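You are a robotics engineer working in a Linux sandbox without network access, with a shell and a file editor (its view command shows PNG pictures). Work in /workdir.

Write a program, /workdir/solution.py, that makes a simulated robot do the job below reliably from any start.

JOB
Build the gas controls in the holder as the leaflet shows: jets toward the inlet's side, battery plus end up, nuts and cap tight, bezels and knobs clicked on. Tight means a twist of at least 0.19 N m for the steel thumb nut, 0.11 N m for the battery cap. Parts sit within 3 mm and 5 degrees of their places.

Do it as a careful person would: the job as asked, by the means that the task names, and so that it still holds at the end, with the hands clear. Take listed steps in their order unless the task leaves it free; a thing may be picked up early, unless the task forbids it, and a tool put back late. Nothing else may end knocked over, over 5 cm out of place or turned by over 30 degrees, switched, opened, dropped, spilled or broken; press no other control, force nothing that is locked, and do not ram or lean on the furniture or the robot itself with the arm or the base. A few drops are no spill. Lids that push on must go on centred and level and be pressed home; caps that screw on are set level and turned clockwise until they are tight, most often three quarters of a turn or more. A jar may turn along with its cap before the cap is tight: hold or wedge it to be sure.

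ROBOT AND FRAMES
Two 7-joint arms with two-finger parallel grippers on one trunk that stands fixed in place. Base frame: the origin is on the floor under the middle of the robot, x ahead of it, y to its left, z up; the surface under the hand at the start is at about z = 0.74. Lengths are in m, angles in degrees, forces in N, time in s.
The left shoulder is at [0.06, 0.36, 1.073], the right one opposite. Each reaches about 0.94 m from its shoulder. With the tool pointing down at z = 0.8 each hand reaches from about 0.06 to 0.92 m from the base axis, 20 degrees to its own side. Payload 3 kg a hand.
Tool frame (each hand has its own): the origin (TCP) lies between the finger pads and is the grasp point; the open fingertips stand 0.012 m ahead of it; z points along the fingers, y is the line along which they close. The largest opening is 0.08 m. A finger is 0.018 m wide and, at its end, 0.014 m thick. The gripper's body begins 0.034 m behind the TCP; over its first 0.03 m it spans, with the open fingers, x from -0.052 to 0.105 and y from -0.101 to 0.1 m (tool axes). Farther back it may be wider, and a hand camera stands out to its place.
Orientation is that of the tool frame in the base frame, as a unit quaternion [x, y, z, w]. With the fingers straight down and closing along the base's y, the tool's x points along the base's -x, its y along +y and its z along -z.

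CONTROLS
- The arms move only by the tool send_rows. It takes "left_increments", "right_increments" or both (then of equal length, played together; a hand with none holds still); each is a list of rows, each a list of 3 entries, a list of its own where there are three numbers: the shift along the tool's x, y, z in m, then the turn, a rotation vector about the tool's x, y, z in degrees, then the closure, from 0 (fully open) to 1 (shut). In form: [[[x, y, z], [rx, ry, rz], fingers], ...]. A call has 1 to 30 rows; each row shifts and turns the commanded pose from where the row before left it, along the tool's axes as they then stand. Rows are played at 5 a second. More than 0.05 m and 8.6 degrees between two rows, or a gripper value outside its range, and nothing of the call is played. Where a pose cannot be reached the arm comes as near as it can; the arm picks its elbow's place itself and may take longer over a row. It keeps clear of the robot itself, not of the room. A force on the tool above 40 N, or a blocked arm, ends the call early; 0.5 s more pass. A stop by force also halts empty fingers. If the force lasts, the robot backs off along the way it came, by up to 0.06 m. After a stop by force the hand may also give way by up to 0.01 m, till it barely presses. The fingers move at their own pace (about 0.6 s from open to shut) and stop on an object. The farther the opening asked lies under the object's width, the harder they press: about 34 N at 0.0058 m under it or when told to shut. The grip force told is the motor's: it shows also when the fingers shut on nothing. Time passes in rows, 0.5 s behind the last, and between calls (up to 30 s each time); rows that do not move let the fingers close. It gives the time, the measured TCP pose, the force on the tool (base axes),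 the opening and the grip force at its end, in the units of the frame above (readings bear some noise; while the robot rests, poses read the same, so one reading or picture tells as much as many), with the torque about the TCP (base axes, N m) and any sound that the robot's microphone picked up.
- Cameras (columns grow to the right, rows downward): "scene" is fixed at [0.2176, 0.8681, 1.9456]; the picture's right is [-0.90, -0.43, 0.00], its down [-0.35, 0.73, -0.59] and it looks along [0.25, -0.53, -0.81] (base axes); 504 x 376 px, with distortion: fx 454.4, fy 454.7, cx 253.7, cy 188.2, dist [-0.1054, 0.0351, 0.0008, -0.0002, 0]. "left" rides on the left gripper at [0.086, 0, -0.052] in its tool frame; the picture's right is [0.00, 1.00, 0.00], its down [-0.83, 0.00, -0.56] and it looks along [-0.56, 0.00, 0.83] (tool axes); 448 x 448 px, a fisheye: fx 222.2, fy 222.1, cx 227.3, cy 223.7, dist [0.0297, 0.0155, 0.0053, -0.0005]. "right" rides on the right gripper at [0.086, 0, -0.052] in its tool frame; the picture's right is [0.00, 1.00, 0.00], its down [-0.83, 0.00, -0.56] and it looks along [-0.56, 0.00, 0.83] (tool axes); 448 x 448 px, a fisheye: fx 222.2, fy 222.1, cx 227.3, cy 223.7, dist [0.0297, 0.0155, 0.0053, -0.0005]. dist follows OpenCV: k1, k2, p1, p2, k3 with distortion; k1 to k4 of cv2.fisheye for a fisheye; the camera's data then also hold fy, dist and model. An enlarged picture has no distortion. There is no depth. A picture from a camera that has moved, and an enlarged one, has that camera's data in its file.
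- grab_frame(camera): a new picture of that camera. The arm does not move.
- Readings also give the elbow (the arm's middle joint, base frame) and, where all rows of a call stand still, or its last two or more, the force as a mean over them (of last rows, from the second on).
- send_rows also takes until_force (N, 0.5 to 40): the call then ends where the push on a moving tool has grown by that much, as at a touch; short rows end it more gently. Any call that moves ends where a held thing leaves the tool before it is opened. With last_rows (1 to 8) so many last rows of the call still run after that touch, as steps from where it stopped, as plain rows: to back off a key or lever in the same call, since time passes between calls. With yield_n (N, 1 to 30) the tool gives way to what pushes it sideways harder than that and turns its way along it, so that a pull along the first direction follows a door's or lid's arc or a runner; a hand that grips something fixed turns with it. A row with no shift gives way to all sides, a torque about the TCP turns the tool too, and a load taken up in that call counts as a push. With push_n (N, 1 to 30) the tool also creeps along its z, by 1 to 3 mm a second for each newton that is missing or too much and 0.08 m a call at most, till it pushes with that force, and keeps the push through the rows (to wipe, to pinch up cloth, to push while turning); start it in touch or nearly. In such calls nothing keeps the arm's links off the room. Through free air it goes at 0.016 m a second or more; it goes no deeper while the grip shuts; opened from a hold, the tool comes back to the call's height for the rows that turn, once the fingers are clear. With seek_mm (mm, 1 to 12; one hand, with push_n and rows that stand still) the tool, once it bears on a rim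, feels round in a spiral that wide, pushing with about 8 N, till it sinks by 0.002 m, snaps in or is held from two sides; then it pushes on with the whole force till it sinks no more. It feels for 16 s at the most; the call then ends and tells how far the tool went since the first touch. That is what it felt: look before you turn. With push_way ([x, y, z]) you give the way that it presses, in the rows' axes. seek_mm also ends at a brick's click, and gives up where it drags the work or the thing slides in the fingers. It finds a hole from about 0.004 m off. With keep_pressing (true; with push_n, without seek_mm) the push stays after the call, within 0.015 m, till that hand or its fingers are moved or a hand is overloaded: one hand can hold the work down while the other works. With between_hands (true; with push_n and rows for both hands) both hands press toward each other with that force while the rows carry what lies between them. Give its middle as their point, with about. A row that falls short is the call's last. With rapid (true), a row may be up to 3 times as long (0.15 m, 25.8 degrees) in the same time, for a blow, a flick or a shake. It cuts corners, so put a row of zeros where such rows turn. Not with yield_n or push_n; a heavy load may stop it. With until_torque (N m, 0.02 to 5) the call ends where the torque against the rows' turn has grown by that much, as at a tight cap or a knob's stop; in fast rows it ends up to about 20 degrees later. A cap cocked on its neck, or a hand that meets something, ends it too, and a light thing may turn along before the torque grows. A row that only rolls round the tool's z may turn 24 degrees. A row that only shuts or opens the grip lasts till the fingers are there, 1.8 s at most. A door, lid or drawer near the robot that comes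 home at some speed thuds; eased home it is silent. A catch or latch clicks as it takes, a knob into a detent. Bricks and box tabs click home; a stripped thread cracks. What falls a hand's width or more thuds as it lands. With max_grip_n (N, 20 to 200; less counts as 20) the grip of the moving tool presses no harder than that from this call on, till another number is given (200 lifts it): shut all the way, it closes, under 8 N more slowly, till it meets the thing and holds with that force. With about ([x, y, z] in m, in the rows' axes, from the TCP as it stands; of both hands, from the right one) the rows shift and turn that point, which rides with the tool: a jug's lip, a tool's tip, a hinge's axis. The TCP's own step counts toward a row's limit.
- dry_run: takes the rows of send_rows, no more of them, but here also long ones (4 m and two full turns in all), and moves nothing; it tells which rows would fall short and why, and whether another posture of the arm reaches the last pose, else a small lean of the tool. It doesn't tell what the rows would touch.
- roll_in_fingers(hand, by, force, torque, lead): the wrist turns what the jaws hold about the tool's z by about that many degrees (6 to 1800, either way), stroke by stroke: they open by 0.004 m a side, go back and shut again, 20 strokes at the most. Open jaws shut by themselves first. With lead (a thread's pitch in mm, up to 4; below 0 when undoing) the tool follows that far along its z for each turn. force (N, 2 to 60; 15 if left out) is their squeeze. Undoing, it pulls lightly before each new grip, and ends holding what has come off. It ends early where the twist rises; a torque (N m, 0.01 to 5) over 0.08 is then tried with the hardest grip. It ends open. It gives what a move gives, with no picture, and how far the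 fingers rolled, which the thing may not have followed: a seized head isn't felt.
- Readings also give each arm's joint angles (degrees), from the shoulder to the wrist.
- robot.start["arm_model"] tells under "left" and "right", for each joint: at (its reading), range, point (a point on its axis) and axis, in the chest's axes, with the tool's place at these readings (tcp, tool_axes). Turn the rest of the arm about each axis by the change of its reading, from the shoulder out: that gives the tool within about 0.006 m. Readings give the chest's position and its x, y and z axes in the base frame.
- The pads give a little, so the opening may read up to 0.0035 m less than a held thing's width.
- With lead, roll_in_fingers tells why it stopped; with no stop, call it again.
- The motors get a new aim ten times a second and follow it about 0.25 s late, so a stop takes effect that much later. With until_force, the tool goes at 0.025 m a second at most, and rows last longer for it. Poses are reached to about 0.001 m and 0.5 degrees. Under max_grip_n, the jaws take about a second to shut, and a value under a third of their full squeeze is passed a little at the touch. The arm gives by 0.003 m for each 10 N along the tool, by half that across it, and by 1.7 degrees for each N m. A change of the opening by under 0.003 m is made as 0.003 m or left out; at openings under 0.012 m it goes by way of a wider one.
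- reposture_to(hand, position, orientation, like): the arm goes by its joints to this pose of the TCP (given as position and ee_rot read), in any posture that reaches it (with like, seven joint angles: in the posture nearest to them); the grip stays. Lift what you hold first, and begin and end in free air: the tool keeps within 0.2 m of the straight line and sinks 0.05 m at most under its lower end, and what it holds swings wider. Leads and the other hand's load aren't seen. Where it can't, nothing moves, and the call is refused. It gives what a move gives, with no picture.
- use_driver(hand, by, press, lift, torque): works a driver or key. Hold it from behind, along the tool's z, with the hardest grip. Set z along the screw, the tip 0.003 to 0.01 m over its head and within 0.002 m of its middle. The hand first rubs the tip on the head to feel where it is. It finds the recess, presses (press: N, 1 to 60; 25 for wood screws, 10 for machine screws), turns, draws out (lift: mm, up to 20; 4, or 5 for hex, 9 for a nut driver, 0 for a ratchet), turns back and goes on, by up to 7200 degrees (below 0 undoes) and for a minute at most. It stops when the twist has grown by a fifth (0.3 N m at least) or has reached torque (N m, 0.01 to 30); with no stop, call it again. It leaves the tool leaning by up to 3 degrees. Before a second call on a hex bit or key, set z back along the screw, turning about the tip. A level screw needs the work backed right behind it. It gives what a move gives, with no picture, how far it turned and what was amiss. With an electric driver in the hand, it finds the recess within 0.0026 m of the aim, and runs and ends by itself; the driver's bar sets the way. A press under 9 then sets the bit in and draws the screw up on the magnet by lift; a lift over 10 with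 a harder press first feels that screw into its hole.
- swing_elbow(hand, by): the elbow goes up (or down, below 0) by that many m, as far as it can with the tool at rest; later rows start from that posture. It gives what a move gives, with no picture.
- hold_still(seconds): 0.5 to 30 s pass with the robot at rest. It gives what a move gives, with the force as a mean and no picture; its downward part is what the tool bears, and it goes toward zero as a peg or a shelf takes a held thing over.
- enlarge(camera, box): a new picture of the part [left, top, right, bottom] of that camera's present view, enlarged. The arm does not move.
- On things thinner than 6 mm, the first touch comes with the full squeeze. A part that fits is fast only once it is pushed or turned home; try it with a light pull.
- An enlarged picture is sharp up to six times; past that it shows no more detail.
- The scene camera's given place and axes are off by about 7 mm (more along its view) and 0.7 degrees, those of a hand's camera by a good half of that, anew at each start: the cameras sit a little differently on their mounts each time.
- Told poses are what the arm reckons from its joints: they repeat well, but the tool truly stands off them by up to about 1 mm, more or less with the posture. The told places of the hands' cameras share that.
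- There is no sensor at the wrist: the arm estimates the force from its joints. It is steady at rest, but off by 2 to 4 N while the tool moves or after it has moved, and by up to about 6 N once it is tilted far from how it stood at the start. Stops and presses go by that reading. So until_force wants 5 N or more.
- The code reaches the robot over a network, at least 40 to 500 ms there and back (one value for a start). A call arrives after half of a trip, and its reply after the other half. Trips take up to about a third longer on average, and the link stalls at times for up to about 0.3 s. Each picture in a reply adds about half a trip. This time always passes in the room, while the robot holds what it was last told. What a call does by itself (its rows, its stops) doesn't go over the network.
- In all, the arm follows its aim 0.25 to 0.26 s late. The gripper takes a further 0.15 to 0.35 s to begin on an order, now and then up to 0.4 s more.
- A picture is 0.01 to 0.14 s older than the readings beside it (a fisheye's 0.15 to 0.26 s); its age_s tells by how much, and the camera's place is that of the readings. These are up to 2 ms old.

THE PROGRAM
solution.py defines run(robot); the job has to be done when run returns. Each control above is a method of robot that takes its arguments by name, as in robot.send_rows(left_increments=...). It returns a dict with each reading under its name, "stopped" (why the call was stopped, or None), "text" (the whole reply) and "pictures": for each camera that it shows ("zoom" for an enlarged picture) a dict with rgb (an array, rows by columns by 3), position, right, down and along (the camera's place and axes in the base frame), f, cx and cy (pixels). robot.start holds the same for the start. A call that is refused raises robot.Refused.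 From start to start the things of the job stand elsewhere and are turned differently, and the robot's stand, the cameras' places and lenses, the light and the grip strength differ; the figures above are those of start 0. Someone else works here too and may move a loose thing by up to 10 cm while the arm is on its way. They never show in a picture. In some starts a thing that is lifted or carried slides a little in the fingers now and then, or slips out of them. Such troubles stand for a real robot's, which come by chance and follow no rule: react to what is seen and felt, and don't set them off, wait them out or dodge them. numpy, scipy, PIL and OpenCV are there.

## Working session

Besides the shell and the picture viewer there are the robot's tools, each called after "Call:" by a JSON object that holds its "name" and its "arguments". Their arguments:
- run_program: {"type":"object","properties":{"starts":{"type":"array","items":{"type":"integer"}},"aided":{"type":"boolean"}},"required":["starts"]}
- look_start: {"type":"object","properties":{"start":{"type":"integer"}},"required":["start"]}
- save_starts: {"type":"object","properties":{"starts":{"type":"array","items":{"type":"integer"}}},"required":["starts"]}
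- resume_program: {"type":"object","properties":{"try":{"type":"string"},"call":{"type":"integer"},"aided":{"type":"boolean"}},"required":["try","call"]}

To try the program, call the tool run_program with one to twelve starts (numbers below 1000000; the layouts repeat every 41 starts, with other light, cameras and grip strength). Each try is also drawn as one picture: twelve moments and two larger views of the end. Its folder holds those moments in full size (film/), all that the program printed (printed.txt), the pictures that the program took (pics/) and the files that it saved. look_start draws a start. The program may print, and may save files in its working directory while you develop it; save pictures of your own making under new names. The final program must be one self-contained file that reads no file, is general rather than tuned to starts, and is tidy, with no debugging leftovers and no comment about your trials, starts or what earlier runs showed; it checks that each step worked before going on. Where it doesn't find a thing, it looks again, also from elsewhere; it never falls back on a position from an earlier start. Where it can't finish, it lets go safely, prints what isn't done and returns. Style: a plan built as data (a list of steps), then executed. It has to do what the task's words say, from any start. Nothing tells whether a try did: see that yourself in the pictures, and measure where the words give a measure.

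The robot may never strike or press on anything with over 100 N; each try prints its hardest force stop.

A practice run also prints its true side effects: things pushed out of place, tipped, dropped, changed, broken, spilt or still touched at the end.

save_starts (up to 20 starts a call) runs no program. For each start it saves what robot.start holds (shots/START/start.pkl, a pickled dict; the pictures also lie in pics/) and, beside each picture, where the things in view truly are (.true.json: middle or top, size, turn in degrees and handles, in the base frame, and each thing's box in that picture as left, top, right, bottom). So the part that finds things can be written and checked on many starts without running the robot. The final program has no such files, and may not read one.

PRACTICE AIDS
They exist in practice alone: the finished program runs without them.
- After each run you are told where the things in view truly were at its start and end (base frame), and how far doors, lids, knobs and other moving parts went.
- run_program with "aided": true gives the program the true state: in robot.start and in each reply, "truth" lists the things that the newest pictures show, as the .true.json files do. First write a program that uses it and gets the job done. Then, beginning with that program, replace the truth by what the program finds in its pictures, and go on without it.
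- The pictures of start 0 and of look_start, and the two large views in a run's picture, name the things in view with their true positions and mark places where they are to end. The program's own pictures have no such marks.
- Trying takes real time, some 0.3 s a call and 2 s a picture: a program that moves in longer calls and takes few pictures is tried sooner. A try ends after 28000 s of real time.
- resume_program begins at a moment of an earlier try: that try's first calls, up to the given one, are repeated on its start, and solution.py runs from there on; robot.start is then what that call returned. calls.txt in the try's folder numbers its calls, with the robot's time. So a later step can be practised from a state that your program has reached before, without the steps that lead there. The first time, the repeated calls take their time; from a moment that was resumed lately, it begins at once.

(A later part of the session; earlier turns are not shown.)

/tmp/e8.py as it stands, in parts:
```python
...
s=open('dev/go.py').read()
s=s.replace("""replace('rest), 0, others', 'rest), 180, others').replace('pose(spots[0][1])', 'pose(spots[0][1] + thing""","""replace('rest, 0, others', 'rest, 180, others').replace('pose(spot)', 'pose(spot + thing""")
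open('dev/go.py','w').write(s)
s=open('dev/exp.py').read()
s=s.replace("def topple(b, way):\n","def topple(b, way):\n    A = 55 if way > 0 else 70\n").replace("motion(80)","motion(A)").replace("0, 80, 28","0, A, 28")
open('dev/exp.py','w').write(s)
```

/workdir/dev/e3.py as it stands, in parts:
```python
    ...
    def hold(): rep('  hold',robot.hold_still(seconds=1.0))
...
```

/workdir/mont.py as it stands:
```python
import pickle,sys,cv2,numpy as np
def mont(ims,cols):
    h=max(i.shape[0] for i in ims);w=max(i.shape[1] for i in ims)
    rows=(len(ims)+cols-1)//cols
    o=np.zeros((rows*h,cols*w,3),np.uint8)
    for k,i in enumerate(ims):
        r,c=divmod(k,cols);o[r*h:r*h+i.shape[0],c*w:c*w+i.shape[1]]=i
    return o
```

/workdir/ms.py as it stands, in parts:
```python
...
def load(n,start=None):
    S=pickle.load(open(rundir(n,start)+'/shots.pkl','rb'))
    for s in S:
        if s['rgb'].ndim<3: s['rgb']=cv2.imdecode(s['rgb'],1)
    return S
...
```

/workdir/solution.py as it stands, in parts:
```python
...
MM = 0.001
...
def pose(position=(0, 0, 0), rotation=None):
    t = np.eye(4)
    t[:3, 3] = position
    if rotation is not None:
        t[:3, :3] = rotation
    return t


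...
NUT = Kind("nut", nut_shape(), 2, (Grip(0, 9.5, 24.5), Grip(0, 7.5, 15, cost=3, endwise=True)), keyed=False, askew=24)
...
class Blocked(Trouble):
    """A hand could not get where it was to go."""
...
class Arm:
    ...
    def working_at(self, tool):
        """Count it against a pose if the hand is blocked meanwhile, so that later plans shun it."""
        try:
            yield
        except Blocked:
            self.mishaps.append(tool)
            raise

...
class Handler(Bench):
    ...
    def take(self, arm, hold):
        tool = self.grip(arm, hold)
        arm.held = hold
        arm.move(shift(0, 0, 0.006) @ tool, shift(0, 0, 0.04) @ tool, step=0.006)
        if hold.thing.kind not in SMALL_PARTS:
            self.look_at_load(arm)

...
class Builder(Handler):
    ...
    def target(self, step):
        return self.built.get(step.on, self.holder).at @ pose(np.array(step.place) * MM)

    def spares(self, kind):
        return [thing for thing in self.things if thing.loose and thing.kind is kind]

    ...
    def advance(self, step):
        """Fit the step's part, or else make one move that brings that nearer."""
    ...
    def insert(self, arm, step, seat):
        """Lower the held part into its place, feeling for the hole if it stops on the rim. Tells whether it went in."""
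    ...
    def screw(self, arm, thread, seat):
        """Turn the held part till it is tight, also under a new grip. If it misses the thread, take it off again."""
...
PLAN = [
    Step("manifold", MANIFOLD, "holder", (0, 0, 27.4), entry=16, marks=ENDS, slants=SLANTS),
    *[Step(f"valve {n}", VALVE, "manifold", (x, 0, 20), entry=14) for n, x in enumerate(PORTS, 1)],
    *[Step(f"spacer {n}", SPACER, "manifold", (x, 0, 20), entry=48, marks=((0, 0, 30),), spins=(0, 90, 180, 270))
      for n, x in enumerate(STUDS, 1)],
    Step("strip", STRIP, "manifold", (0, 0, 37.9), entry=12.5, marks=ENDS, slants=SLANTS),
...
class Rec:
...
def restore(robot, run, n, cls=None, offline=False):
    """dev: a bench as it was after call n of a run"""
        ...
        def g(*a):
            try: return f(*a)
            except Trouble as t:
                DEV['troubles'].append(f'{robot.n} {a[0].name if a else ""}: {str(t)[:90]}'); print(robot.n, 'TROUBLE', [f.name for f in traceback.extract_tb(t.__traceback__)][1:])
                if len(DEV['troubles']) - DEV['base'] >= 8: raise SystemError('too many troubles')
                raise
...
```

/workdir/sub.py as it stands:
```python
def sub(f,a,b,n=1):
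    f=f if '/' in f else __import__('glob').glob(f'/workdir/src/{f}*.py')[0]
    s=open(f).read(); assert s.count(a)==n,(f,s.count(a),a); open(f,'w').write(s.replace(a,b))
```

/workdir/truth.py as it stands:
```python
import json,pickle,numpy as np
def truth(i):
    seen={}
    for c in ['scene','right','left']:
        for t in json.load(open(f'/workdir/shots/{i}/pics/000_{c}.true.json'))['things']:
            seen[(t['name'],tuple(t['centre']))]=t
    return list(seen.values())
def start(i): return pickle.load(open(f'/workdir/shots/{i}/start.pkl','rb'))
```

Call:
{"name": "run_program", "arguments": {"starts": [34,36,39,40,71,73,76,77,79,69,66,57]}}

```text
start 34: the program ran to its end; ended at 2019 s after 784 calls; force stops 0; side effects: none; picture: runs/045_start34/film.png
truly, at the start (base frame, m): gas manifold middle [0.685, 0.153, 0.774], turned 86.0 degrees; control strip middle [0.799, 0.162, 0.762], turned -90.0 degrees; gas valve middle [0.83, 0.418, 0.779], turned 51.0 degrees; gas valve middle [0.52, 0.152, 0.779], turned -43.0 degrees; gas valve middle [0.593, 0.461, 0.793], turned 115.0 degrees; white spacer middle [0.76, 0.388, 0.758], turned -24.0 degrees; white spacer middle [0.525, 0.539, 0.758], turned 167.0 degrees; teal battery middle [0.59, -0.377, 0.765], turned -116.0 degrees; black bezel middle [0.539, -0.057, 0.75], turned 160.0 degrees; small silver knob middle [0.822, -0.19, 0.753], turned 52.0 degrees; black bezel middle [0.801, -0.103, 0.747], turned -167.0 degrees; small silver knob middle [0.664, -0.104, 0.767], turned -120.0 degrees; black bezel middle [0.507, -0.261, 0.747], turned 153.0 degrees; small silver knob middle [0.795, -0.279, 0.753], turned -40.0 degrees; steel thumb nut middle [0.585, 0.591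, 0.747], turned -101.0 degrees; steel thumb nut middle [0.7, 0.595, 0.747], turned -3.0 degrees
truly, at the end (base frame, m): gas manifold middle [0.601, 0.137, 0.801], turned -90.0 degrees; control strip middle [0.588, 0.137, 0.827], turned -90.0 degrees; gas valve middle [0.601, 0.082, 0.812], turned -90.0 degrees; gas valve middle [0.601, 0.242, 0.812], turned -90.0 degrees; gas valve middle [0.601, 0.162, 0.812], turned -90.0 degrees; white spacer middle [0.589, -0.023, 0.805], turned -138.0 degrees; white spacer middle [0.589, 0.297, 0.805], turned 55.0 degrees; teal battery middle [0.588, 0.023, 0.835], turned -24.0 degrees; black bezel middle [0.588, 0.082, 0.828], turned 161.0 degrees; small silver knob middle [0.589, 0.082, 0.85], turned -91.0 degrees; black bezel middle [0.588, 0.162, 0.828], turned -113.0 degrees; small silver knob middle [0.589, 0.242, 0.85], turned -90.0 degrees; black bezel middle [0.588, 0.242, 0.828], turned -130.0 degrees; small silver knob middle [0.589, 0.162, 0.85], turned -91.0 degrees; steel thumb nut middle [0.589, -0.023, 0.833], turned 56.0 degrees; steel thumb nut middle [0.589, 0.297, 0.833], turned 162.0 degrees
built 17 real 2844 319 spacer 2: it slipped out of the left hand; 429 strip: the strip is not in the fingers as it was

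start 36: the program ran to its end; ended at 2058 s after 820 calls; force stops 0; side effects: none; picture: runs/045_start36/film.png
truly, at the start (base frame, m): gas manifold middle [0.791, 0.109, 0.774], turned 90.0 degrees; control strip middle [0.882, 0.074, 0.762], turned -89.0 degrees; gas valve middle [0.821, 0.548, 0.779], turned -126.0 degrees; gas valve middle [0.657, 0.204, 0.791], turned 22.0 degrees; gas valve middle [0.865, 0.306, 0.779], turned -68.0 degrees; white spacer middle [0.724, 0.487, 0.772], turned -69.0 degrees; white spacer middle [0.639, 0.437, 0.758], turned -106.0 degrees; teal battery middle [0.585, -0.034, 0.765], turned 65.0 degrees; black bezel middle [0.68, 0.09, 0.759], turned -175.0 degrees; small silver knob middle [0.591, 0.055, 0.753], turned -18.0 degrees; black bezel middle [0.898, -0.159, 0.747], turned 179.0 degrees; small silver knob middle [0.924, -0.276, 0.753], turned -21.0 degrees; black bezel middle [0.601, -0.375, 0.747], turned 141.0 degrees; small silver knob middle [0.614, -0.3, 0.753], turned -70.0 degrees; steel thumb nut middle [0.638, 0.491, 0.747], turned -103.0 degrees; steel thumb nut middle [0.881, 0.385, 0.747], turned -44.0 degrees
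truly, at the end (base frame, m): gas manifold middle [0.701, 0.087, 0.801], turned -90.0 degrees; control strip middle [0.689, 0.088, 0.827], turned -90.0 degrees; gas valve middle [0.702, 0.112, 0.812], turned -90.0 degrees; gas valve middle [0.702, 0.032, 0.812], turned -90.0 degrees; gas valve middle [0.702, 0.192, 0.812], turned -90.0 degrees; white spacer middle [0.69, -0.073, 0.805], turned -169.0 degrees; white spacer middle [0.69, 0.247, 0.805], turned 160.0 degrees; teal battery middle [0.689, -0.026, 0.835], turned -4.0 degrees; black bezel middle [0.69, 0.193, 0.828], turned 135.0 degrees; small silver knob middle [0.69, 0.192, 0.85], turned -92.0 degrees; black bezel middle [0.689, 0.033, 0.828], turned 72.0 degrees; small silver knob middle [0.69, 0.032, 0.85], turned -91.0 degrees; black bezel middle [0.69, 0.113, 0.828], turned -127.0 degrees; small silver knob middle [0.69, 0.112, 0.85], turned -90.0 degrees; steel thumb nut middle [0.689, 0.247, 0.833], turned 129.0 degrees; steel thumb nut middle [0.689, -0.073, 0.833], turned -109.0 degrees
built 17 real 2950 122 manifold: the bezel has to be taken another way

start 39: the program ran to its end; ended at 3724 s after 1155 calls; force stops 2, the hardest at 40 N; side effects: none; picture: runs/045_start39/film.png
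truly, at the start (base frame, m): gas manifold middle [0.642, -0.081, 0.774], turned -94.0 degrees; control strip middle [0.724, -0.063, 0.762], turned -90.0 degrees; gas valve middle [0.498, 0.247, 0.793], turned -165.0 degrees; gas valve middle [0.553, 0.468, 0.752], turned 45.0 degrees; gas valve middle [0.402, 0.373, 0.752], turned -174.0 degrees; white spacer middle [0.776, 0.056, 0.758], turned -14.0 degrees; white spacer middle [0.538, 0.132, 0.77], turned -134.0 degrees; teal battery middle [0.465, -0.532, 0.765], turned 18.0 degrees; black bezel middle [0.547, -0.068, 0.759], turned -153.0 degrees; small silver knob middle [0.539, -0.523, 0.767], turned -83.0 degrees; black bezel middle [0.558, -0.454, 0.761], turned -161.0 degrees; small silver knob middle [0.541, -0.163, 0.765], turned 61.0 degrees; black bezel middle [0.732, -0.471, 0.751], turned -42.0 degrees; small silver knob middle [0.441, -0.234, 0.753], turned -155.0 degrees; steel thumb nut middle [0.74, 0.34, 0.747], turned 71.0 degrees; steel thumb nut middle [0.695, 0.409, 0.747], turned 47.0 degrees
truly, at the end (base frame, m): gas manifold middle [0.551, -0.062, 0.801], turned -90.0 degrees; control strip middle [0.539, -0.062, 0.827], turned -90.0 degrees; gas valve middle [0.551, 0.043, 0.812], turned -89.0 degrees; gas valve middle [0.552, -0.117, 0.812], turned -90.0 degrees; gas valve middle [0.551, -0.038, 0.812], turned -90.0 degrees; white spacer middle [0.54, -0.223, 0.805], turned -96.0 degrees; white spacer middle [0.539, 0.098, 0.805], turned -130.0 degrees; teal battery middle [0.539, -0.177, 0.835], turned -75.0 degrees; black bezel middle [0.54, 0.043, 0.828], turned -128.0 degrees; small silver knob middle [0.539, 0.043, 0.85], turned -89.0 degrees; black bezel middle [0.539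, -0.037, 0.828], turned -61.0 degrees; small silver knob middle [0.54, -0.117, 0.85], turned -89.0 degrees; black bezel middle [0.539, -0.117, 0.828], turned 51.0 degrees; small silver knob middle [0.539, -0.038, 0.85], turned -91.0 degrees; steel thumb nut middle [0.539, 0.098, 0.833], turned -43.0 degrees; steel thumb nut middle [0.539, -0.222, 0.833], turned -71.0 degrees
built 17 real 4659 209 manifold: it slipped out of the left hand; 289 valve 2: the valve is not where it was; 329 valve 2: it slipped out of the right hand; 619 nut 2: it does not screw on; 644 nut 2: the left hand met something; 688 nut 2: it does not screw on; 719 nut 2: it does not screw on; 752 nut 2: it does not screw on; 797 battery: it slipped out of the right hand; 814 battery: the battery has to be taken another way

start 40: the program ran to its end; ended at 2449 s after 903 calls; force stops 0; side effects: none; picture: runs/045_start40/film.png
truly, at the start (base frame, m): gas manifold middle [0.795, -0.027, 0.774], turned -92.0 degrees; control strip middle [0.874, -0.013, 0.762], turned -90.0 degrees; gas valve middle [0.685, 0.225, 0.766], turned -62.0 degrees; gas valve middle [0.693, -0.022, 0.791], turned 8.0 degrees; gas valve middle [0.627, 0.406, 0.779], turned -115.0 degrees; white spacer middle [0.592, 0.208, 0.758], turned 139.0 degrees; white spacer middle [0.742, 0.449, 0.758], turned -165.0 degrees; teal battery middle [0.927, -0.129, 0.765], turned 160.0 degrees; black bezel middle [0.888, -0.304, 0.747], turned 140.0 degrees; small silver knob middle [0.596, -0.063, 0.753], turned 72.0 degrees; black bezel middle [0.723, -0.37, 0.761], turned 8.0 degrees; small silver knob middle [0.874, -0.403, 0.761], turned 131.0 degrees; black bezel middle [0.607, -0.367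, 0.747], turned -117.0 degrees; small silver knob middle [0.835, -0.496, 0.753], turned 64.0 degrees; steel thumb nut middle [0.94, 0.338, 0.752], turned -83.0 degrees; steel thumb nut middle [0.842, 0.389, 0.761], turned -119.0 degrees
truly, at the end (base frame, m): gas manifold middle [0.701, -0.013, 0.801], turned -90.0 degrees; control strip middle [0.689, -0.013, 0.827], turned -90.0 degrees; gas valve middle [0.702, -0.068, 0.812], turned -90.0 degrees; gas valve middle [0.702, 0.092, 0.812], turned -90.0 degrees; gas valve middle [0.702, 0.012, 0.812], turned -90.0 degrees; white spacer middle [0.689, 0.147, 0.805], turned 65.0 degrees; white spacer middle [0.69, -0.173, 0.805], turned -164.0 degrees; black bezel middle [0.688, -0.068, 0.828], turned 154.0 degrees; small silver knob middle [0.69, 0.012, 0.85], turned -88.0 degrees; black bezel middle [0.689, 0.092, 0.828], turned 99.0 degrees; small silver knob middle [0.69, -0.068, 0.85], turned -91.0 degrees; black bezel middle [0.689, 0.012, 0.828], turned -27.0 degrees; small silver knob middle [0.69, 0.092, 0.85], turned -90.0 degrees; steel thumb nut middle [0.689, -0.173, 0.833], turned 55.0 degrees; steel thumb nut middle [0.689, 0.147, 0.833], turned 120.0 degrees; battery cap middle [0.688, -0.127, 0.855], turned 24.0 degrees
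built 17 real 3195 143 manifold: the valve has to be taken another way; 269 valve 3: the left hand met something; 282 valve 3: the left hand met something

start 71: the program ran to its end; ended at 2652 s after 977 calls; force stops 0; side effects: none; picture: runs/045_start71/film.png
truly, at the start (base frame, m): gas manifold middle [0.676, 0.076, 0.774], turned -89.0 degrees; control strip middle [0.779, 0.124, 0.762], turned 86.0 degrees; gas valve middle [0.536, 0.445, 0.779], turned -115.0 degrees; gas valve middle [0.635, 0.29, 0.771], turned -141.0 degrees; gas valve middle [0.517, 0.322, 0.779], turned -31.0 degrees; white spacer middle [0.669, 0.331, 0.772], turned 19.0 degrees; white spacer middle [0.56, 0.261, 0.77], turned 111.0 degrees; teal battery middle [0.906, -0.319, 0.765], turned -41.0 degrees; black bezel middle [0.523, -0.106, 0.747], turned -97.0 degrees; small silver knob middle [0.536, 0.098, 0.759], turned -60.0 degrees; black bezel middle [0.508, -0.32, 0.747], turned -96.0 degrees; small silver knob middle [0.534, -0.006, 0.753], turned -14.0 degrees; black bezel middle [0.808, -0.166, 0.747], turned -6.0 degrees; small silver knob middle [0.626, -0.327, 0.767], turned -149.0 degrees; steel thumb nut middle [0.777, 0.374, 0.747], turned 63.0 degrees; steel thumb nut middle [0.66, 0.412, 0.761], turned 118.0 degrees
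truly, at the end (base frame, m): gas manifold middle [0.601, 0.088, 0.801], turned -90.0 degrees; control strip middle [0.589, 0.088, 0.827], turned -90.0 degrees; gas valve middle [0.602, 0.192, 0.812], turned -90.0 degrees; gas valve middle [0.601, 0.033, 0.812], turned -90.0 degrees; gas valve middle [0.602, 0.112, 0.812], turned -90.0 degrees; white spacer middle [0.589, 0.248, 0.805], turned -68.0 degrees; white spacer middle [0.59, -0.073, 0.805], turned -130.0 degrees; teal battery middle [0.588, -0.026, 0.835], turned 48.0 degrees; black bezel middle [0.588, 0.033, 0.828], turned 162.0 degrees; small silver knob middle [0.59, 0.112, 0.85], turned -91.0 degrees; black bezel middle [0.589, 0.113, 0.828], turned -12.0 degrees; small silver knob middle [0.589, 0.033, 0.85], turned -91.0 degrees; black bezel middle [0.589, 0.193, 0.828], turned 70.0 degrees; small silver knob middle [0.59, 0.192, 0.85], turned -91.0 degrees; steel thumb nut middle [0.589, -0.072, 0.833], turned -49.0 degrees; steel thumb nut middle [0.589, 0.248, 0.833], turned -3.0 degrees
built 17 real 3327 335 valve 2: it slipped out of the left hand; 356 valve 2: it slipped out of the left hand; 479 spacer 2: it slipped out of the left hand; 552 strip: it slipped out of the right hand; 696 battery: it slipped out of the right hand

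start 73: the program ran to its end; ended at 2395 s after 923 calls; force stops 0; side effects: none; picture: runs/045_start73/film.png
truly, at the start (base frame, m): gas manifold middle [0.693, 0.039, 0.774], turned -93.0 degrees; control strip middle [0.789, 0.077, 0.762], turned -85.0 degrees; gas valve middle [0.484, 0.386, 0.793], turned -31.0 degrees; gas valve middle [0.791, 0.375, 0.779], turned -111.0 degrees; gas valve middle [0.423, 0.219, 0.752], turned 67.0 degrees; white spacer middle [0.561, 0.373, 0.772], turned 113.0 degrees; white spacer middle [0.712, 0.511, 0.758], turned -136.0 degrees; teal battery middle [0.69, -0.162, 0.765], turned -28.0 degrees; black bezel middle [0.641, -0.423, 0.761], turned -132.0 degrees; small silver knob middle [0.747, -0.351, 0.767], turned 125.0 degrees; black bezel middle [0.525, -0.398, 0.747], turned -151.0 degrees; small silver knob middle [0.629, -0.345, 0.767], turned 170.0 degrees; black bezel middle [0.546, -0.103, 0.755], turned 18.0 degrees; small silver knob middle [0.837, -0.252, 0.753], turned 73.0 degrees; steel thumb nut middle [0.594, 0.104, 0.759], turned -4.0 degrees; steel thumb nut middle [0.653, 0.32, 0.752], turned -64.0 degrees
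truly, at the end (base frame, m): gas manifold middle [0.601, 0.038, 0.801], turned -90.0 degrees; control strip middle [0.589, 0.037, 0.827], turned -90.0 degrees; gas valve middle [0.601, 0.063, 0.812], turned -90.0 degrees; gas valve middle [0.601, 0.143, 0.812], turned -91.0 degrees; gas valve middle [0.601, -0.017, 0.812], turned -90.0 degrees; white spacer middle [0.589, 0.197, 0.805], turned 19.0 degrees; white spacer middle [0.59, -0.123, 0.805], turned 123.0 degrees; teal battery middle [0.589, -0.077, 0.835], turned 46.0 degrees; black bezel middle [0.589, -0.018, 0.828], turned -35.0 degrees; small silver knob middle [0.589, 0.063, 0.85], turned -92.0 degrees; black bezel middle [0.589, 0.142, 0.828], turned -37.0 degrees; small silver knob middle [0.589, 0.143, 0.85], turned -91.0 degrees; black bezel middle [0.589, 0.062, 0.828], turned -169.0 degrees; small silver knob middle [0.589, -0.017, 0.85], turned -90.0 degrees; steel thumb nut middle [0.589, 0.198, 0.833], turned 23.0 degrees; steel thumb nut middle [0.589, -0.122, 0.833], turned -18.0 degrees
built 17 real 3334 183 manifold: it slipped out of the right hand; 337 valve 3: it slipped out of the left hand; 533 nut 2: it slipped out of the left hand; 569 nut 2: the nut has to be taken another way; 880 knob 3: it slipped out of the right hand

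start 76: the program ran to its end; ended at 2069 s after 832 calls; force stops 0; side effects: none; picture: runs/045_start76/film.png
truly, at the start (base frame, m): gas manifold middle [0.793, 0.006, 0.774], turned -90.0 degrees; control strip middle [0.869, -0.013, 0.762], turned -88.0 degrees; gas valve middle [0.694, 0.358, 0.793], turned 159.0 degrees; gas valve middle [0.806, 0.4, 0.793], turned -51.0 degrees; gas valve middle [0.588, 0.197, 0.752], turned 177.0 degrees; white spacer middle [0.751, 0.46, 0.747], turned -10.0 degrees; white spacer middle [0.62, 0.306, 0.758], turned -107.0 degrees; teal battery middle [0.904, -0.444, 0.765], turned -111.0 degrees; black bezel middle [0.834, -0.244, 0.761], turned -118.0 degrees; small silver knob middle [0.589, -0.079, 0.753], turned -91.0 degrees; black bezel middle [0.699, -0.267, 0.761], turned -69.0 degrees; small silver knob middle [0.901, -0.38, 0.753], turned -36.0 degrees; black bezel middle [0.755, -0.485, 0.75], turned 172.0 degrees; small silver knob middle [0.593, -0.271, 0.753], turned -174.0 degrees; steel thumb nut middle [0.736, -0.008, 0.75], turned -66.0 degrees; steel thumb nut middle [0.908, 0.346, 0.747], turned 172.0 degrees
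truly, at the end (base frame, m): gas manifold middle [0.701, -0.013, 0.801], turned -90.0 degrees; control strip middle [0.689, -0.014, 0.827], turned -90.0 degrees; gas valve middle [0.702, 0.012, 0.812], turned -90.0 degrees; gas valve middle [0.702, 0.091, 0.812], turned -90.0 degrees; gas valve middle [0.701, -0.068, 0.812], turned -90.0 degrees; white spacer middle [0.689, -0.173, 0.805], turned -128.0 degrees; white spacer middle [0.69, 0.146, 0.805], turned 168.0 degrees; teal battery middle [0.688, -0.128, 0.835], turned -73.0 degrees; black bezel middle [0.689, 0.091, 0.828], turned -37.0 degrees; small silver knob middle [0.69, 0.012, 0.85], turned -91.0 degrees; black bezel middle [0.689, 0.011, 0.828], turned -33.0 degrees; small silver knob middle [0.689, -0.068, 0.85], turned -91.0 degrees; black bezel middle [0.688, -0.069, 0.828], turned -10.0 degrees; small silver knob middle [0.69, 0.091, 0.85], turned -90.0 degrees; steel thumb nut middle [0.689, 0.147, 0.833], turned -156.0 degrees; steel thumb nut middle [0.689, -0.173, 0.833], turned -36.0 degrees
built 17 real 2889 459 nut 1: the nut is not where it was

start 77: the program ran to its end; ended at 2196 s after 860 calls; force stops 1, the hardest at 58 N; side effects: none; picture: runs/045_start77/film.png
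truly, at the start (base frame, m): gas manifold middle [0.791, 0.109, 0.774], turned 90.0 degrees; control strip middle [0.882, 0.074, 0.762], turned -89.0 degrees; gas valve middle [0.821, 0.548, 0.779], turned -126.0 degrees; gas valve middle [0.657, 0.204, 0.791], turned 22.0 degrees; gas valve middle [0.865, 0.306, 0.779], turned -68.0 degrees; white spacer middle [0.724, 0.487, 0.772], turned -69.0 degrees; white spacer middle [0.639, 0.437, 0.758], turned -106.0 degrees; teal battery middle [0.585, -0.034, 0.765], turned 65.0 degrees; black bezel middle [0.68, 0.09, 0.759], turned -175.0 degrees; small silver knob middle [0.591, 0.055, 0.753], turned -18.0 degrees; black bezel middle [0.898, -0.159, 0.747], turned 179.0 degrees; small silver knob middle [0.924, -0.276, 0.753], turned -21.0 degrees; black bezel middle [0.601, -0.375, 0.747], turned 141.0 degrees; small silver knob middle [0.614, -0.3, 0.753], turned -70.0 degrees; steel thumb nut middle [0.638, 0.491, 0.747], turned -103.0 degrees; steel thumb nut middle [0.881, 0.385, 0.747], turned -44.0 degrees
truly, at the end (base frame, m): gas manifold middle [0.701, 0.087, 0.801], turned -90.0 degrees; control strip middle [0.689, 0.087, 0.827], turned -90.0 degrees; gas valve middle [0.701, 0.113, 0.812], turned -90.0 degrees; gas valve middle [0.701, 0.032, 0.812], turned -90.0 degrees; gas valve middle [0.701, 0.192, 0.812], turned -90.0 degrees; white spacer middle [0.689, -0.072, 0.805], turned -169.0 degrees; white spacer middle [0.689, 0.248, 0.805], turned 157.0 degrees; teal battery middle [0.689, -0.026, 0.835], turned -3.0 degrees; black bezel middle [0.69, 0.192, 0.828], turned 136.0 degrees; small silver knob middle [0.689, 0.192, 0.85], turned -90.0 degrees; black bezel middle [0.689, 0.032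, 0.828], turned 73.0 degrees; small silver knob middle [0.689, 0.032, 0.85], turned -91.0 degrees; black bezel middle [0.689, 0.112, 0.828], turned -127.0 degrees; small silver knob middle [0.689, 0.113, 0.85], turned -90.0 degrees; steel thumb nut middle [0.689, 0.247, 0.833], turned 131.0 degrees; steel thumb nut middle [0.689, -0.073, 0.833], turned -107.0 degrees
built 17 real 3046 186 manifold: the left hand met something; 218 manifold: it slipped out of the left hand

start 79: the program ran to its end; ended at 2015 s after 787 calls; force stops 0; side effects: none; picture: runs/045_start79/film.png
truly, at the start (base frame, m): gas manifold middle [0.72, 0.122, 0.774], turned -88.0 degrees; control strip middle [0.813, 0.188, 0.762], turned -94.0 degrees; gas valve middle [0.835, 0.611, 0.779], turned -117.0 degrees; gas valve middle [0.805, 0.471, 0.752], turned 43.0 degrees; gas valve middle [0.655, 0.42, 0.793], turned 39.0 degrees; white spacer middle [0.85, 0.47, 0.758], turned -149.0 degrees; white spacer middle [0.556, 0.306, 0.758], turned 87.0 degrees; teal battery middle [0.614, -0.339, 0.765], turned 41.0 degrees; black bezel middle [0.612, 0.082, 0.759], turned -8.0 degrees; small silver knob middle [0.83, -0.202, 0.767], turned -178.0 degrees; black bezel middle [0.562, -0.098, 0.747], turned -12.0 degrees; small silver knob middle [0.537, -0.289, 0.753], turned 146.0 degrees; black bezel middle [0.547, -0.197, 0.747], turned 54.0 degrees; small silver knob middle [0.682, -0.31, 0.767], turned -21.0 degrees; steel thumb nut middle [0.583, 0.35, 0.747], turned -56.0 degrees; steel thumb nut middle [0.832, 0.521, 0.747], turned -146.0 degrees
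truly, at the end (base frame, m): gas manifold middle [0.651, 0.138, 0.801], turned -90.0 degrees; control strip middle [0.639, 0.137, 0.827], turned -90.0 degrees; gas valve middle [0.652, 0.163, 0.812], turned -90.0 degrees; gas valve middle [0.651, 0.082, 0.812], turned -90.0 degrees; white spacer middle [0.64, -0.023, 0.805], turned 113.0 degrees; white spacer middle [0.64, 0.298, 0.805], turned -177.0 degrees; teal battery middle [0.639, 0.023, 0.835], turned 128.0 degrees; black bezel middle [0.639, 0.242, 0.828], turned -74.0 degrees; small silver knob middle [0.64, 0.242, 0.85], turned -92.0 degrees; black bezel middle [0.639, 0.082, 0.828], turned 50.0 degrees; small silver knob middle [0.64, 0.163, 0.85], turned -91.0 degrees; black bezel middle [0.639, 0.162, 0.828], turned 125.0 degrees; small silver knob middle [0.639, 0.082, 0.85], turned -91.0 degrees; steel thumb nut middle [0.639, -0.022, 0.833], turned -154.0 degrees; steel thumb nut middle [0.639, 0.298, 0.833], turned 84.0 degrees; battery cap middle [0.639, 0.023, 0.855], turned 53.0 degrees
built 17 real 2907

start 69: the program ran to its end; ended at 2284 s after 790 calls; force stops 0; side effects: none; picture: runs/045_start69/film.png
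truly, at the start (base frame, m): gas manifold middle [0.79, 0.075, 0.774], turned -93.0 degrees; control strip middle [0.885, 0.049, 0.762], turned -95.0 degrees; gas valve middle [0.613, 0.344, 0.779], turned 55.0 degrees; gas valve middle [0.613, 0.428, 0.779], turned -85.0 degrees; gas valve middle [0.831, 0.504, 0.779], turned -32.0 degrees; white spacer middle [0.663, 0.351, 0.772], turned -109.0 degrees; white spacer middle [0.862, 0.351, 0.758], turned 147.0 degrees; teal battery middle [0.944, -0.258, 0.765], turned 135.0 degrees; black bezel middle [0.701, 0.117, 0.759], turned 40.0 degrees; small silver knob middle [0.659, -0.449, 0.753], turned -17.0 degrees; black bezel middle [0.768, -0.458, 0.747], turned -151.0 degrees; small silver knob middle [0.875, -0.229, 0.761], turned -17.0 degrees; black bezel middle [0.786, -0.384, 0.761], turned -5.0 degrees; small silver knob middle [0.654, -0.316, 0.767], turned 151.0 degrees; steel thumb nut middle [0.639, 0.483, 0.752], turned -119.0 degrees; steel thumb nut middle [0.744, 0.537, 0.747], turned 43.0 degrees
truly, at the end (base frame, m): gas manifold middle [0.701, 0.038, 0.801], turned -90.0 degrees; control strip middle [0.689, 0.037, 0.827], turned -90.0 degrees; gas valve middle [0.702, -0.018, 0.812], turned -90.0 degrees; gas valve middle [0.702, 0.143, 0.812], turned -90.0 degrees; gas valve middle [0.702, 0.062, 0.812], turned -90.0 degrees; white spacer middle [0.689, 0.198, 0.805], turned 162.0 degrees; white spacer middle [0.689, -0.122, 0.805], turned -121.0 degrees; teal battery middle [0.688, -0.077, 0.835], turned -50.0 degrees; black bezel middle [0.689, 0.142, 0.828], turned -24.0 degrees; small silver knob middle [0.69, 0.063, 0.85], turned -92.0 degrees; black bezel middle [0.689, -0.018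, 0.828], turned -8.0 degrees; small silver knob middle [0.69, -0.017, 0.85], turned -92.0 degrees; black bezel middle [0.689, 0.062, 0.828], turned 83.0 degrees; small silver knob middle [0.69, 0.143, 0.85], turned -91.0 degrees; steel thumb nut middle [0.689, -0.122, 0.833], turned 0.0 degrees; steel thumb nut middle [0.689, 0.198, 0.833], turned -90.0 degrees
built 17 real 3095

start 66: the program ran to its end; ended at 2049 s after 779 calls; force stops 0; side effects: none; picture: runs/045_start66/film.png
truly, at the start (base frame, m): gas manifold middle [0.79, -0.013, 0.774], turned -93.0 degrees; control strip middle [0.892, -0.017, 0.762], turned -94.0 degrees; gas valve middle [0.61, 0.14, 0.779], turned -146.0 degrees; gas valve middle [0.62, 0.006, 0.779], turned 111.0 degrees; gas valve middle [0.636, 0.223, 0.793], turned -117.0 degrees; white spacer middle [0.877, 0.328, 0.758], turned -95.0 degrees; white spacer middle [0.682, 0.038, 0.77], turned -129.0 degrees; teal battery middle [0.591, -0.07, 0.765], turned -23.0 degrees; black bezel middle [0.599, -0.177, 0.747], turned 42.0 degrees; small silver knob middle [0.752, -0.221, 0.762], turned 18.0 degrees; black bezel middle [0.875, -0.397, 0.751], turned -27.0 degrees; small silver knob middle [0.619, -0.413, 0.753], turned 103.0 degrees; black bezel middle [0.904, -0.303, 0.747], turned 97.0 degrees; small silver knob middle [0.622, -0.306, 0.753], turned 4.0 degrees; steel thumb nut middle [0.734, 0.487, 0.747], turned 174.0 degrees; steel thumb nut middle [0.579, 0.277, 0.752], turned -88.0 degrees
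truly, at the end (base frame, m): gas manifold middle [0.701, -0.014, 0.801], turned -90.0 degrees; control strip middle [0.689, -0.013, 0.827], turned -90.0 degrees; gas valve middle [0.702, 0.012, 0.812], turned -90.0 degrees; gas valve middle [0.702, -0.069, 0.812], turned -90.0 degrees; gas valve middle [0.701, 0.092, 0.812], turned -90.0 degrees; white spacer middle [0.69, -0.173, 0.805], turned -71.0 degrees; white spacer middle [0.689, 0.147, 0.805], turned -162.0 degrees; teal battery middle [0.689, -0.126, 0.835], turned -104.0 degrees; black bezel middle [0.689, 0.092, 0.828], turned 114.0 degrees; small silver knob middle [0.69, -0.069, 0.85], turned -91.0 degrees; black bezel middle [0.689, -0.068, 0.828], turned -46.0 degrees; small silver knob middle [0.689, 0.092, 0.85], turned -90.0 degrees; black bezel middle [0.689, 0.012, 0.828], turned 148.0 degrees; small silver knob middle [0.69, 0.012, 0.85], turned -91.0 degrees; steel thumb nut middle [0.689, 0.146, 0.833], turned 49.0 degrees; steel thumb nut middle [0.689, -0.174, 0.833], turned 50.0 degrees
built 17 real 2931

start 57: the program ran to its end; ended at 2085 s after 806 calls; force stops 0; side effects: none; picture: runs/045_start57/film.png
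truly, at the start (base frame, m): gas manifold middle [0.751, 0.073, 0.774], turned -89.0 degrees; control strip middle [0.836, 0.063, 0.762], turned -89.0 degrees; gas valve middle [0.649, 0.386, 0.793], turned 17.0 degrees; gas valve middle [0.665, 0.168, 0.791], turned -117.0 degrees; gas valve middle [0.877, 0.442, 0.752], turned -158.0 degrees; white spacer middle [0.784, 0.298, 0.758], turned 56.0 degrees; white spacer middle [0.818, 0.571, 0.758], turned -41.0 degrees; teal battery middle [0.835, -0.173, 0.765], turned 13.0 degrees; black bezel middle [0.536, 0.005, 0.747], turned -34.0 degrees; small silver knob middle [0.854, -0.297, 0.759], turned -89.0 degrees; black bezel middle [0.77, -0.164, 0.761], turned 165.0 degrees; small silver knob middle [0.626, 0.031, 0.765], turned -148.0 degrees; black bezel middle [0.545, -0.319, 0.747], turned 98.0 degrees; small silver knob middle [0.899, -0.187, 0.753], turned -101.0 degrees; steel thumb nut middle [0.669, 0.555, 0.747], turned 127.0 degrees; steel thumb nut middle [0.554, 0.412, 0.747], turned -106.0 degrees
truly, at the end (base frame, m): gas manifold middle [0.651, 0.088, 0.801], turned -90.0 degrees; control strip middle [0.639, 0.087, 0.827], turned -90.0 degrees; gas valve middle [0.651, 0.113, 0.812], turned -90.0 degrees; gas valve middle [0.651, 0.193, 0.812], turned -90.0 degrees; gas valve middle [0.651, 0.033, 0.812], turned -90.0 degrees; white spacer middle [0.639, -0.073, 0.805], turned -30.0 degrees; white spacer middle [0.639, 0.248, 0.805], turned -146.0 degrees; teal battery middle [0.639, -0.027, 0.835], turned 90.0 degrees; black bezel middle [0.639, 0.032, 0.828], turned 34.0 degrees; small silver knob middle [0.639, 0.033, 0.85], turned -91.0 degrees; black bezel middle [0.639, 0.192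, 0.828], turned -120.0 degrees; small silver knob middle [0.639, 0.193, 0.85], turned -91.0 degrees; black bezel middle [0.639, 0.112, 0.828], turned -177.0 degrees; small silver knob middle [0.639, 0.113, 0.85], turned -91.0 degrees; steel thumb nut middle [0.639, -0.072, 0.833], turned -6.0 degrees; steel thumb nut middle [0.639, 0.248, 0.833], turned 133.0 degrees
built 17 real 2918
```

```bash
cd /workdir; awk '/fit nut/{c++} c>=2' runs/045_start39/full.txt | cut -c1-210 | sed -n 1,75p; grep -h -o "real [0-9]*" runs/03[5-9]_*/printed.txt runs/04*/printed.txt | awk '{print $2}' | sort -n | tail -8 | tr '\n' ' '; grep -h "^built" runs/03[5-9]_*/printed.txt runs/04*/printed.txt | wc -l
```

```text
== 589 fit nut 2 left cost 2.7 from [0.695 0.409 0.748] tilt 0 hold [ 0.  0. 15.] slant 0.0 yaw 4 lean 0 -> [ 0.539 -0.223  0.841] yaw -90 lean 0
593 aim [-0.54 -0.3  -0.46] mm [0. 0. 0.] deg sup 0.50
597 measure nut [0.6952 0.4089 0.7481] tilt 0.4 sup 0.67 like 0.91 [ 0.21 -0.16 -0.37] mm [-0.41 -0.12  0.02] deg
601 grasp left err [-0.01  0.43  0.48] mm [ 0.13 -0.34  0.28] deg
605 load gap 23.6 sup 0.72 d [0.35 0.06 4.35] [0.05 0.2  1.3 ]
609 entry at [ 0.09  0.38 11.53] F [0.  2.3 2.7] T [-0.3   0.16  0.14] gap 0.0236 []
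610 press at [0.19 0.38 7.53] F [-0.6  1.8  2.4] T [-0.11  0.07  0.  ] gap 0.0236 ['stop 7 (left hand): forc']
611 roll at [-1.27 -0.74 25.71] F [0.6 0.8 1.3] T [-0.17  0.12  0.04] gap 0.0375 ['fingers rolled: 900.0', 'strokes: 7']
613 roll at [ 0.73  1.06 18.01] F [-0.9  1.   2. ] T [-0.22 -0.15  0.  ] gap 0.0375 ['fingers rolled: 900.0', 'strokes: 7']
615 roll at [-0.17  1.06 29.01] F [0.8 0.2 1.3] T [-0.22  0.28 -0.01] gap 0.0 ['stops so far: 1, the hardest at 40 N', 'stopped: the force on the tool passed its limit at 40 N (the readings are from a', 'finger
616 undo at  F [0.6 0.6 1.1] T [-0.25  0.27 -0.06] gap 0.0 ['stops so far: 1, the hardest at 40 N', 'fingers rolled: 0.0', 'strokes: 0', 'stopped: the jaws are shut, and hold nothing']
619 TROUBLE ['advance', 'fit_in', 'screw']
nut 2: it does not screw on
627 measure nut [ 0.538  -0.2227  0.8337] tilt 0.2 sup 0.70 like 0.99 [  1.27  -0.87 -35.98] mm [-0.09 -0.04 67.42] deg
== 627 fit nut 2 left cost 3.0 from [ 0.538 -0.223  0.834] tilt 0 hold [ 0.   0.  17.5] slant 0.0 yaw -51 lean 0 -> [ 0.539 -0.223  0.843] yaw -90 lean 0
632 measure nut [ 0.5392 -0.2225  0.8338] tilt 0.6 sup 0.65 like 0.95 [-0.18  1.14  0.07] mm [-0.26 -0.35  0.12] deg
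636 grasp left err [-0.04 -0.15 -0.69] mm [-0.01  0.26  0.03] deg
640 load gap 23.6 sup 0.77 d [ 0.51  0.01 -0.5 ] [ 0.18 -5.93  4.8 ]
644 TROUBLE ['advance', 'fit_in', '<genexpr>', 'insert', 'home_in']
nut 2: the left hand met something
647 load gap 23.6 sup 0.75 d [-0.27  0.02  0.37] [-0.04  0.46 -1.28]
656 measure nut [ 0.5438 -0.2267  0.8354] tilt 31.2 sup 0.29 like 0.83 [7.21 7.12 2.7 ] mm [ 16.12 -26.89  19.11] deg
662 measure nut [ 0.54   -0.2239  0.848 ] tilt 2.1 sup 0.72 like 0.97 [ 1.75  0.77 14.19] mm [ 0.07 -2.14 -0.29] deg
== 662 fit nut 2 right cost 3.3 from [ 0.54  -0.224  0.848] tilt 2 hold [ 0.   0.  17.5] slant 0.0 yaw 46 lean 2 -> [ 0.539 -0.223  0.843] yaw 90 lean 0
666 measure nut [ 0.5401 -0.224   0.8479] tilt 2.6 sup 0.68 like 0.97 [ 0.17  0.15 -0.08] mm [-0.14 -0.5   0.22] deg
670 grasp right err [-0.28  0.11  0.3 ] mm [-0.21 -0.09  0.12] deg
675 load gap 23.6 sup 0.81 d [ 0.84 -0.15  0.39] [ 0.63  6.71 -9.25]
679 entry at [ 0.18  0.43 12.1 ] F [-1.2  1.4 -2.5] T [-0.08  0.13 -0.11] gap 0.0236 ['stops so far: 1, the har']
680 press at [ 0.18 -0.87  1.3 ] F [ 0.7 -0.5 -4. ] T [-0.27  0.09 -0.08] gap 0.0236 ['stops so far: 1, the har', 'stop 10 (right hand): fo']
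681 roll at [ 1.83 -1.93 20.95] F [-0.1 -1.1 -0.2] T [ 0.    0.21 -0.11] gap 0.0375 ['stops so far: 1, the hardest at 40 N', 'fingers rolled: 64.0', 'strokes: 3', 'stopped: the twist at the wrist rose to the to
683 roll at [-0.17 -0.13 20.05] F [ 0.2  0.3 -0.9] T [-0.19  0.11 -0.05] gap 0.0375 ['stops so far: 1, the hardest at 40 N', 'fingers rolled: 22.0', 'strokes: 2', 'stopped: the twist at the wrist rose to the to
685 undo at  F [-1.  -0.6 -0.5] T [-0.14 -0.04 -0.03] gap 0.0381 ['stops so far: 1, the hardest at 40 N', 'fingers rolled: -663.0', 'strokes: 8', 'stopped: it turns too hard, or the strokes slip, at about 0.15 
688 TROUBLE ['advance', 'fit_in', 'screw']
nut 2: it does not screw on
693 measure nut [ 0.5377 -0.2226  0.8353] tilt 0.2 sup 0.70 like 0.98 [ -2.16  -0.16 -28.82] mm [ -0.15  -0.04 -44.24] deg
== 693 fit nut 2 right cost 3.1 from [ 0.538 -0.223  0.835] tilt 0 hold [ 0.   0.  17.5] slant 0.0 yaw 46 lean 0 -> [ 0.539 -0.223  0.843] yaw 90 lean 0
697 measure nut [ 0.5377 -0.2225  0.8352] tilt 0.2 sup 0.68 like 0.94 [-0.03 -0.03 -0.13] mm [-0.12  0.08  0.21] deg
701 grasp right err [0.22 0.21 0.29] mm [-0.04  0.11  0.14] deg
705 load gap 23.6 sup 0.80 d [ 0.65 -0.11  0.22] [ 0.33  5.92 -8.92]
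709 entry at [-0.59  0.58 10.16] F [ 0.6  1.1 -5.4] T [ 0.    0.15 -0.01] gap 0.0236 ['stops so far: 1, the har']
710 press at [-0.09 -0.52  3.26] F [-0.1 -0.6 -4.9] T [-0.07  0.09 -0.01] gap 0.0236 ['stops so far: 1, the har', 'stop 8 (right hand): for']
711 roll at [ 1.35 -2.51 24.09] F [-0.9  1.  -0.2] T [-0.29 -0.02 -0.06] gap 0.0372 ['stops so far: 1, the hardest at 40 N', 'fingers rolled: 672.0', 'strokes: 6', 'stopped: the twist at the wrist rose to the t
713 roll at [ 0.35 -1.61 18.89] F [ 0.1 -1.8 -1.3] T [-0.03  0.13 -0.13] gap 0.0375 ['stops so far: 1, the hardest at 40 N', 'fingers rolled: 17.0', 'strokes: 2', 'stopped: the twist at the wrist rose to the to
715 undo at  F [-0.5 -0.2  0. ] T [-0.07 -0.01  0.  ] gap 0.0375 ['stops so far: 1, the hardest at 40 N', 'fingers rolled: -881.0', 'strokes: 7']
716 undo at  F [-0.6  0.4  0. ] T [-0.2   0.09 -0.04] gap 0.0 ['stops so far: 1, the hardest at 40 N', 'fingers rolled: -129.0', 'strokes: 3', 'stopped: the grip shut on nothing']
719 TROUBLE ['advance', 'fit_in', 'screw']
nut 2: it does not screw on
724 measure nut [ 0.5387 -0.2226  0.8358] tilt 1.1 sup 0.69 like 0.98 [ -0.61   0.34 -30.22] mm [  0.77  -0.57 -43.78] deg
== 724 fit nut 2 right cost 3.3 from [ 0.539 -0.223  0.836] tilt 1 hold [ 0.   0.  17.5] slant 0.0 yaw 46 lean 1 -> [ 0.539 -0.223  0.843] yaw 90 lean 0
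728 measure nut [ 0.5384 -0.2225  0.8361] tilt 0.2 sup 0.68 like 0.97 [-0.15 -0.46  0.34] mm [-0.92  0.6   0.4 ] deg
732 grasp right err [0.21 0.2  0.13] mm [-0.45  0.18 -0.04] deg
736 load gap 23.6 sup 0.80 d [ 0.68 -0.13  0.02] [ 0.22  5.97 -6.07]
740 entry at [ 0.08  0.66 14.05] F [-2.6  3.6  5.1] T [-0.01  0.14  0.01] gap 0.0236 ['stops so far: 1, the har']
741 press at [-0.32 -1.04  3.95] F [-1.  -0.6 -2. ] T [-0.22  0.03 -0.03] gap 0.0236 ['stops so far: 1, the har', 'stop 8 (right hand): for']
742 roll at [ 1.68 -2.2  23.94] F [ 0.  -0.8  0.3] T [-0.19  0.14 -0.08] gap 0.0372 ['stops so far: 1, the hardest at 40 N', 'fingers rolled: 900.0', 'strokes: 6']
744 roll at [ 1.88 -1.9  16.34] F [-0.5 -0.5 -0.3] T [-0.07  0.06  0.02] gap 0.0366 ['stops so far: 1, the hardest at 40 N', 'fingers rolled: 163.0', 'strokes: 3', 'stopped: the twist at the wrist rose to the t
746 roll at [-0.32 -1.5  17.74] F [-0.2  0.2  0.5] T [-0.18  0.14 -0.11] gap 0.0375 ['stops so far: 1, the hardest at 40 N', 'fingers rolled: 23.0', 'strokes: 2', 'stopped: the twist at the wrist rose to the to
748 undo at  F [-0.3 -0.6 -0.5] T [-0.21  0.15 -0.03] gap 0.0378 ['stops so far: 1, the hardest at 40 N', 'fingers rolled: -881.0', 'strokes: 7']
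749 undo at  F [ 0.4 -1.1 -0.6] T [-0.08  0.31 -0.02] gap 0.0 ['stops so far: 2, the hardest at 40 N', 'stopped: the force on the tool passed its limit at 40 N (the readings are from a', 'fingers rolled: -826.0
752 TROUBLE ['advance', 'fit_in', 'screw']
nut 2: it does not screw on
757 measure nut [ 0.538  -0.2227  0.8385] tilt 0.5 sup 0.70 like 0.96 [ -1.78   1.25 -29.13] mm [  0.3   -0.44 -43.72] deg
== 757 fit nut 2 right cost 3.1 from [ 0.538 -0.223  0.838] tilt 1 hold [ 0.   0.  17.5] slant 0.0 yaw 46 lean 1 -> [ 0.539 -0.223  0.843] yaw 90 lean 0
761 measure nut [ 0.5382 -0.2226  0.8382] tilt 0.0 sup 0.69 like 0.93 [-0.14  0.15 -0.28] mm [-0.32  0.42  0.36] deg
765 grasp right err [-0.11  0.19  0.63] mm [ 0.04 -0.11  0.01] deg
769 load gap 23.6 sup 0.78 d [ 0.49 -0.12  0.73] [ 0.27  5.61 -7.71]
773 entry at [-0.11  0.43 12.1 ] F [-0.1  3.4 -5.2] T [-0.25  0.23  0.  ] gap 0.0236 ['stops so far: 2, the har']
774 press at [-0.01 -1.07  6.  ] F [-0.6 -0.5 -4.4] T [-0.17  0.13 -0.03] gap 0.0236 ['stops so far: 2, the har', 'stop 6 (right hand): for']
775 roll at [ 2.23 -0.95 26.6 ] F [ 0.3 -0.6 -1.1] T [-0.12  0.18 -0.08] gap 0.0372 ['stops so far: 2, the hardest at 40 N', 'fingers rolled: 900.0', 'strokes: 6']
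777 roll at [-0.07 -1.35 19.6 ] F [ 0.5 -0.1 -1.4] T [-0.2   0.26 -0.07] gap 0.0375 ['stops so far: 2, the hardest at 40 N', 'fingers rolled: 803.0', 'strokes: 7', 'stopped: the twist at the wrist rose to the t
779 roll at [-0.47 -1.75 16.1 ] F [ 0.5 -0.9 -0.3] T [-0.18  0.24  0.  ] gap 0.0375 ['stops so far: 2, the hardest at 40 N', 'fingers rolled: 17.0', 'strokes: 2', 'stopped: the twist at the wrist rose to the to
MARK 782 t 3945
== 782 fit battery right cost 1.0 from [ 0.464 -0.532  0.765] tilt 0 hold [ 0.  0. 45.] slant 0.0 yaw -23 lean 0 -> [ 0.54  -0.177  0.856] yaw 90 lean 0
786 aim [-0.32 -1.45 -1.16] mm [0. 0. 0.] deg sup 0.73
790 measure battery [ 0.4639 -0.5318  0.7653] tilt 0.3 sup 0.71 like 1.00 [ 0.42 -0.01  0.09] mm [-0.1  -0.28 -0.02] deg
3461 3500 3661 3664 4182 4353 4659 4706 64
```

```bash
cd /workdir && cat > dev/e50.py <<'E'
from sub import sub
sub('80', '''        self.take(arm, hold)
        seat = self.target(step) @ spin
        arm.sounds = ""
        with arm.working_at(transfer.tool):
            if not any(self.insert(arm, step, seat) for _ in range(2)):
                raise Blocked("it does not go in")
        if step.thread:
            self.screw(arm, step.thread, seat)
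''', '''        seat, turned = self.target(step) @ spin, self.screwed_on(step, thing)
        if turned:
            self.grip(arm, hold)
            arm.held = hold
        else:
            self.take(arm, hold)
            arm.sounds = ""
            with arm.working_at(transfer.tool):
                if not any(self.insert(arm, step, seat) for _ in range(2)):
                    raise Blocked("it does not go in")
        if step.thread:
            self.screw(arm, step.thread, seat, turned)
''')
sub('80', '''    def sits(self, step, thing):
''', '''    def screwed_on(self, step, thing):
        """By about how many degrees a part is screwed on already, judging by its height; 0 if it may be loose."""
        x, y, height = (thing.at - self.target(step))[:3, 3] / MM
        if not step.thread or np.hypot(x, y) > 3 or thing.tilt > 6 or height < -3:
            return 0.0
        turned = step.thread.turn - max(height, 0.0) / step.thread.lead * 360
        return turned if turned > 0.4 * step.thread.turn else 0.0

    def sits(self, step, thing):
''')
sub('80', '''    def screw(self, arm, thread, seat):
''', '''    def screw(self, arm, thread, seat, turned):
''')
sub('80', "start, turned, tight = arm.aim, 0.0, 0", "start, tight = arm.aim, 0")
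E
./py dev/e50.py && ./mkgo && awk 'length>120' src/*.py; cat > dev/t39.py <<'E'
from dv import *
run='045_start39'; sts=pickle.load(open(f'runs/{run}/states.pkl','rb')); log=pickle.load(open(f'runs/{run}/log.pkl','rb')); print([k for k in sts if 580<k<760])
step=[s for s in PLAN if s.name=='nut 2'][0]
for n in [k for k in sts if 580<k<760]:
    rec,b=restore(None,run,n,Builder,offline=True); print(n,[round(b.screwed_on(step,t)) for t in b.spares(NUT)])
rec,b=restore(None,run,min(k for k in sts if k>=619),Builder,offline=True); b.step=step
nut=b.spares(NUT)[0]; nut.at=pose((0.538,-0.2227,0.8262)); calls=[]
def grip(arm,hold): arm.aim=hold.thing.at@hold.tool; calls.append('grip'); return arm.aim
b.grip=grip
for a in b.arms:
    def command(c,a=a,**k): calls.append((c,k)); a.reply={**a.reply,'stopped':'the twist rose to the torque asked for','fingers rolled':60.0,f'{a.hand}_finger_gap':0.037}
    a.command=command; a.move=lambda *g,**k: calls.append(('move',g[-1][:3,3].round(4))); a.set_opening=lambda o: calls.append(('open',o))
b.advance(step); print(calls,'nut 2' in b.built)
E
timeout 60 ./py dev/t39.py 2>&1 | tail -15 | cut -c1-600; ./final; python3 -m pyflakes solution.py 2>&1 | head; grep -c "trace" solution.py; awk 'length>120' solution.py; python3 -c "
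import importlib.util as u,sys;s=u.spec_from_file_location('s','solution.py');m=u.module_from_spec(s);sys.modules['s']=m;s.loader.exec_module(m);print('ok')"
```

```text
2658 solution.py
[589]
589 [0]
Traceback (most recent call last):
  File "/workdir/dev/t39.py", line 7, in <module>
    nut=b.spares(NUT)[0]; nut.at=pose((0.538,-0.2227,0.8262)); calls=[]
        ~~~~~~~~~~~~~^^^
IndexError: list index out of range
2408 solution.py
python3.13: No module named pyflakes
0
ok
```

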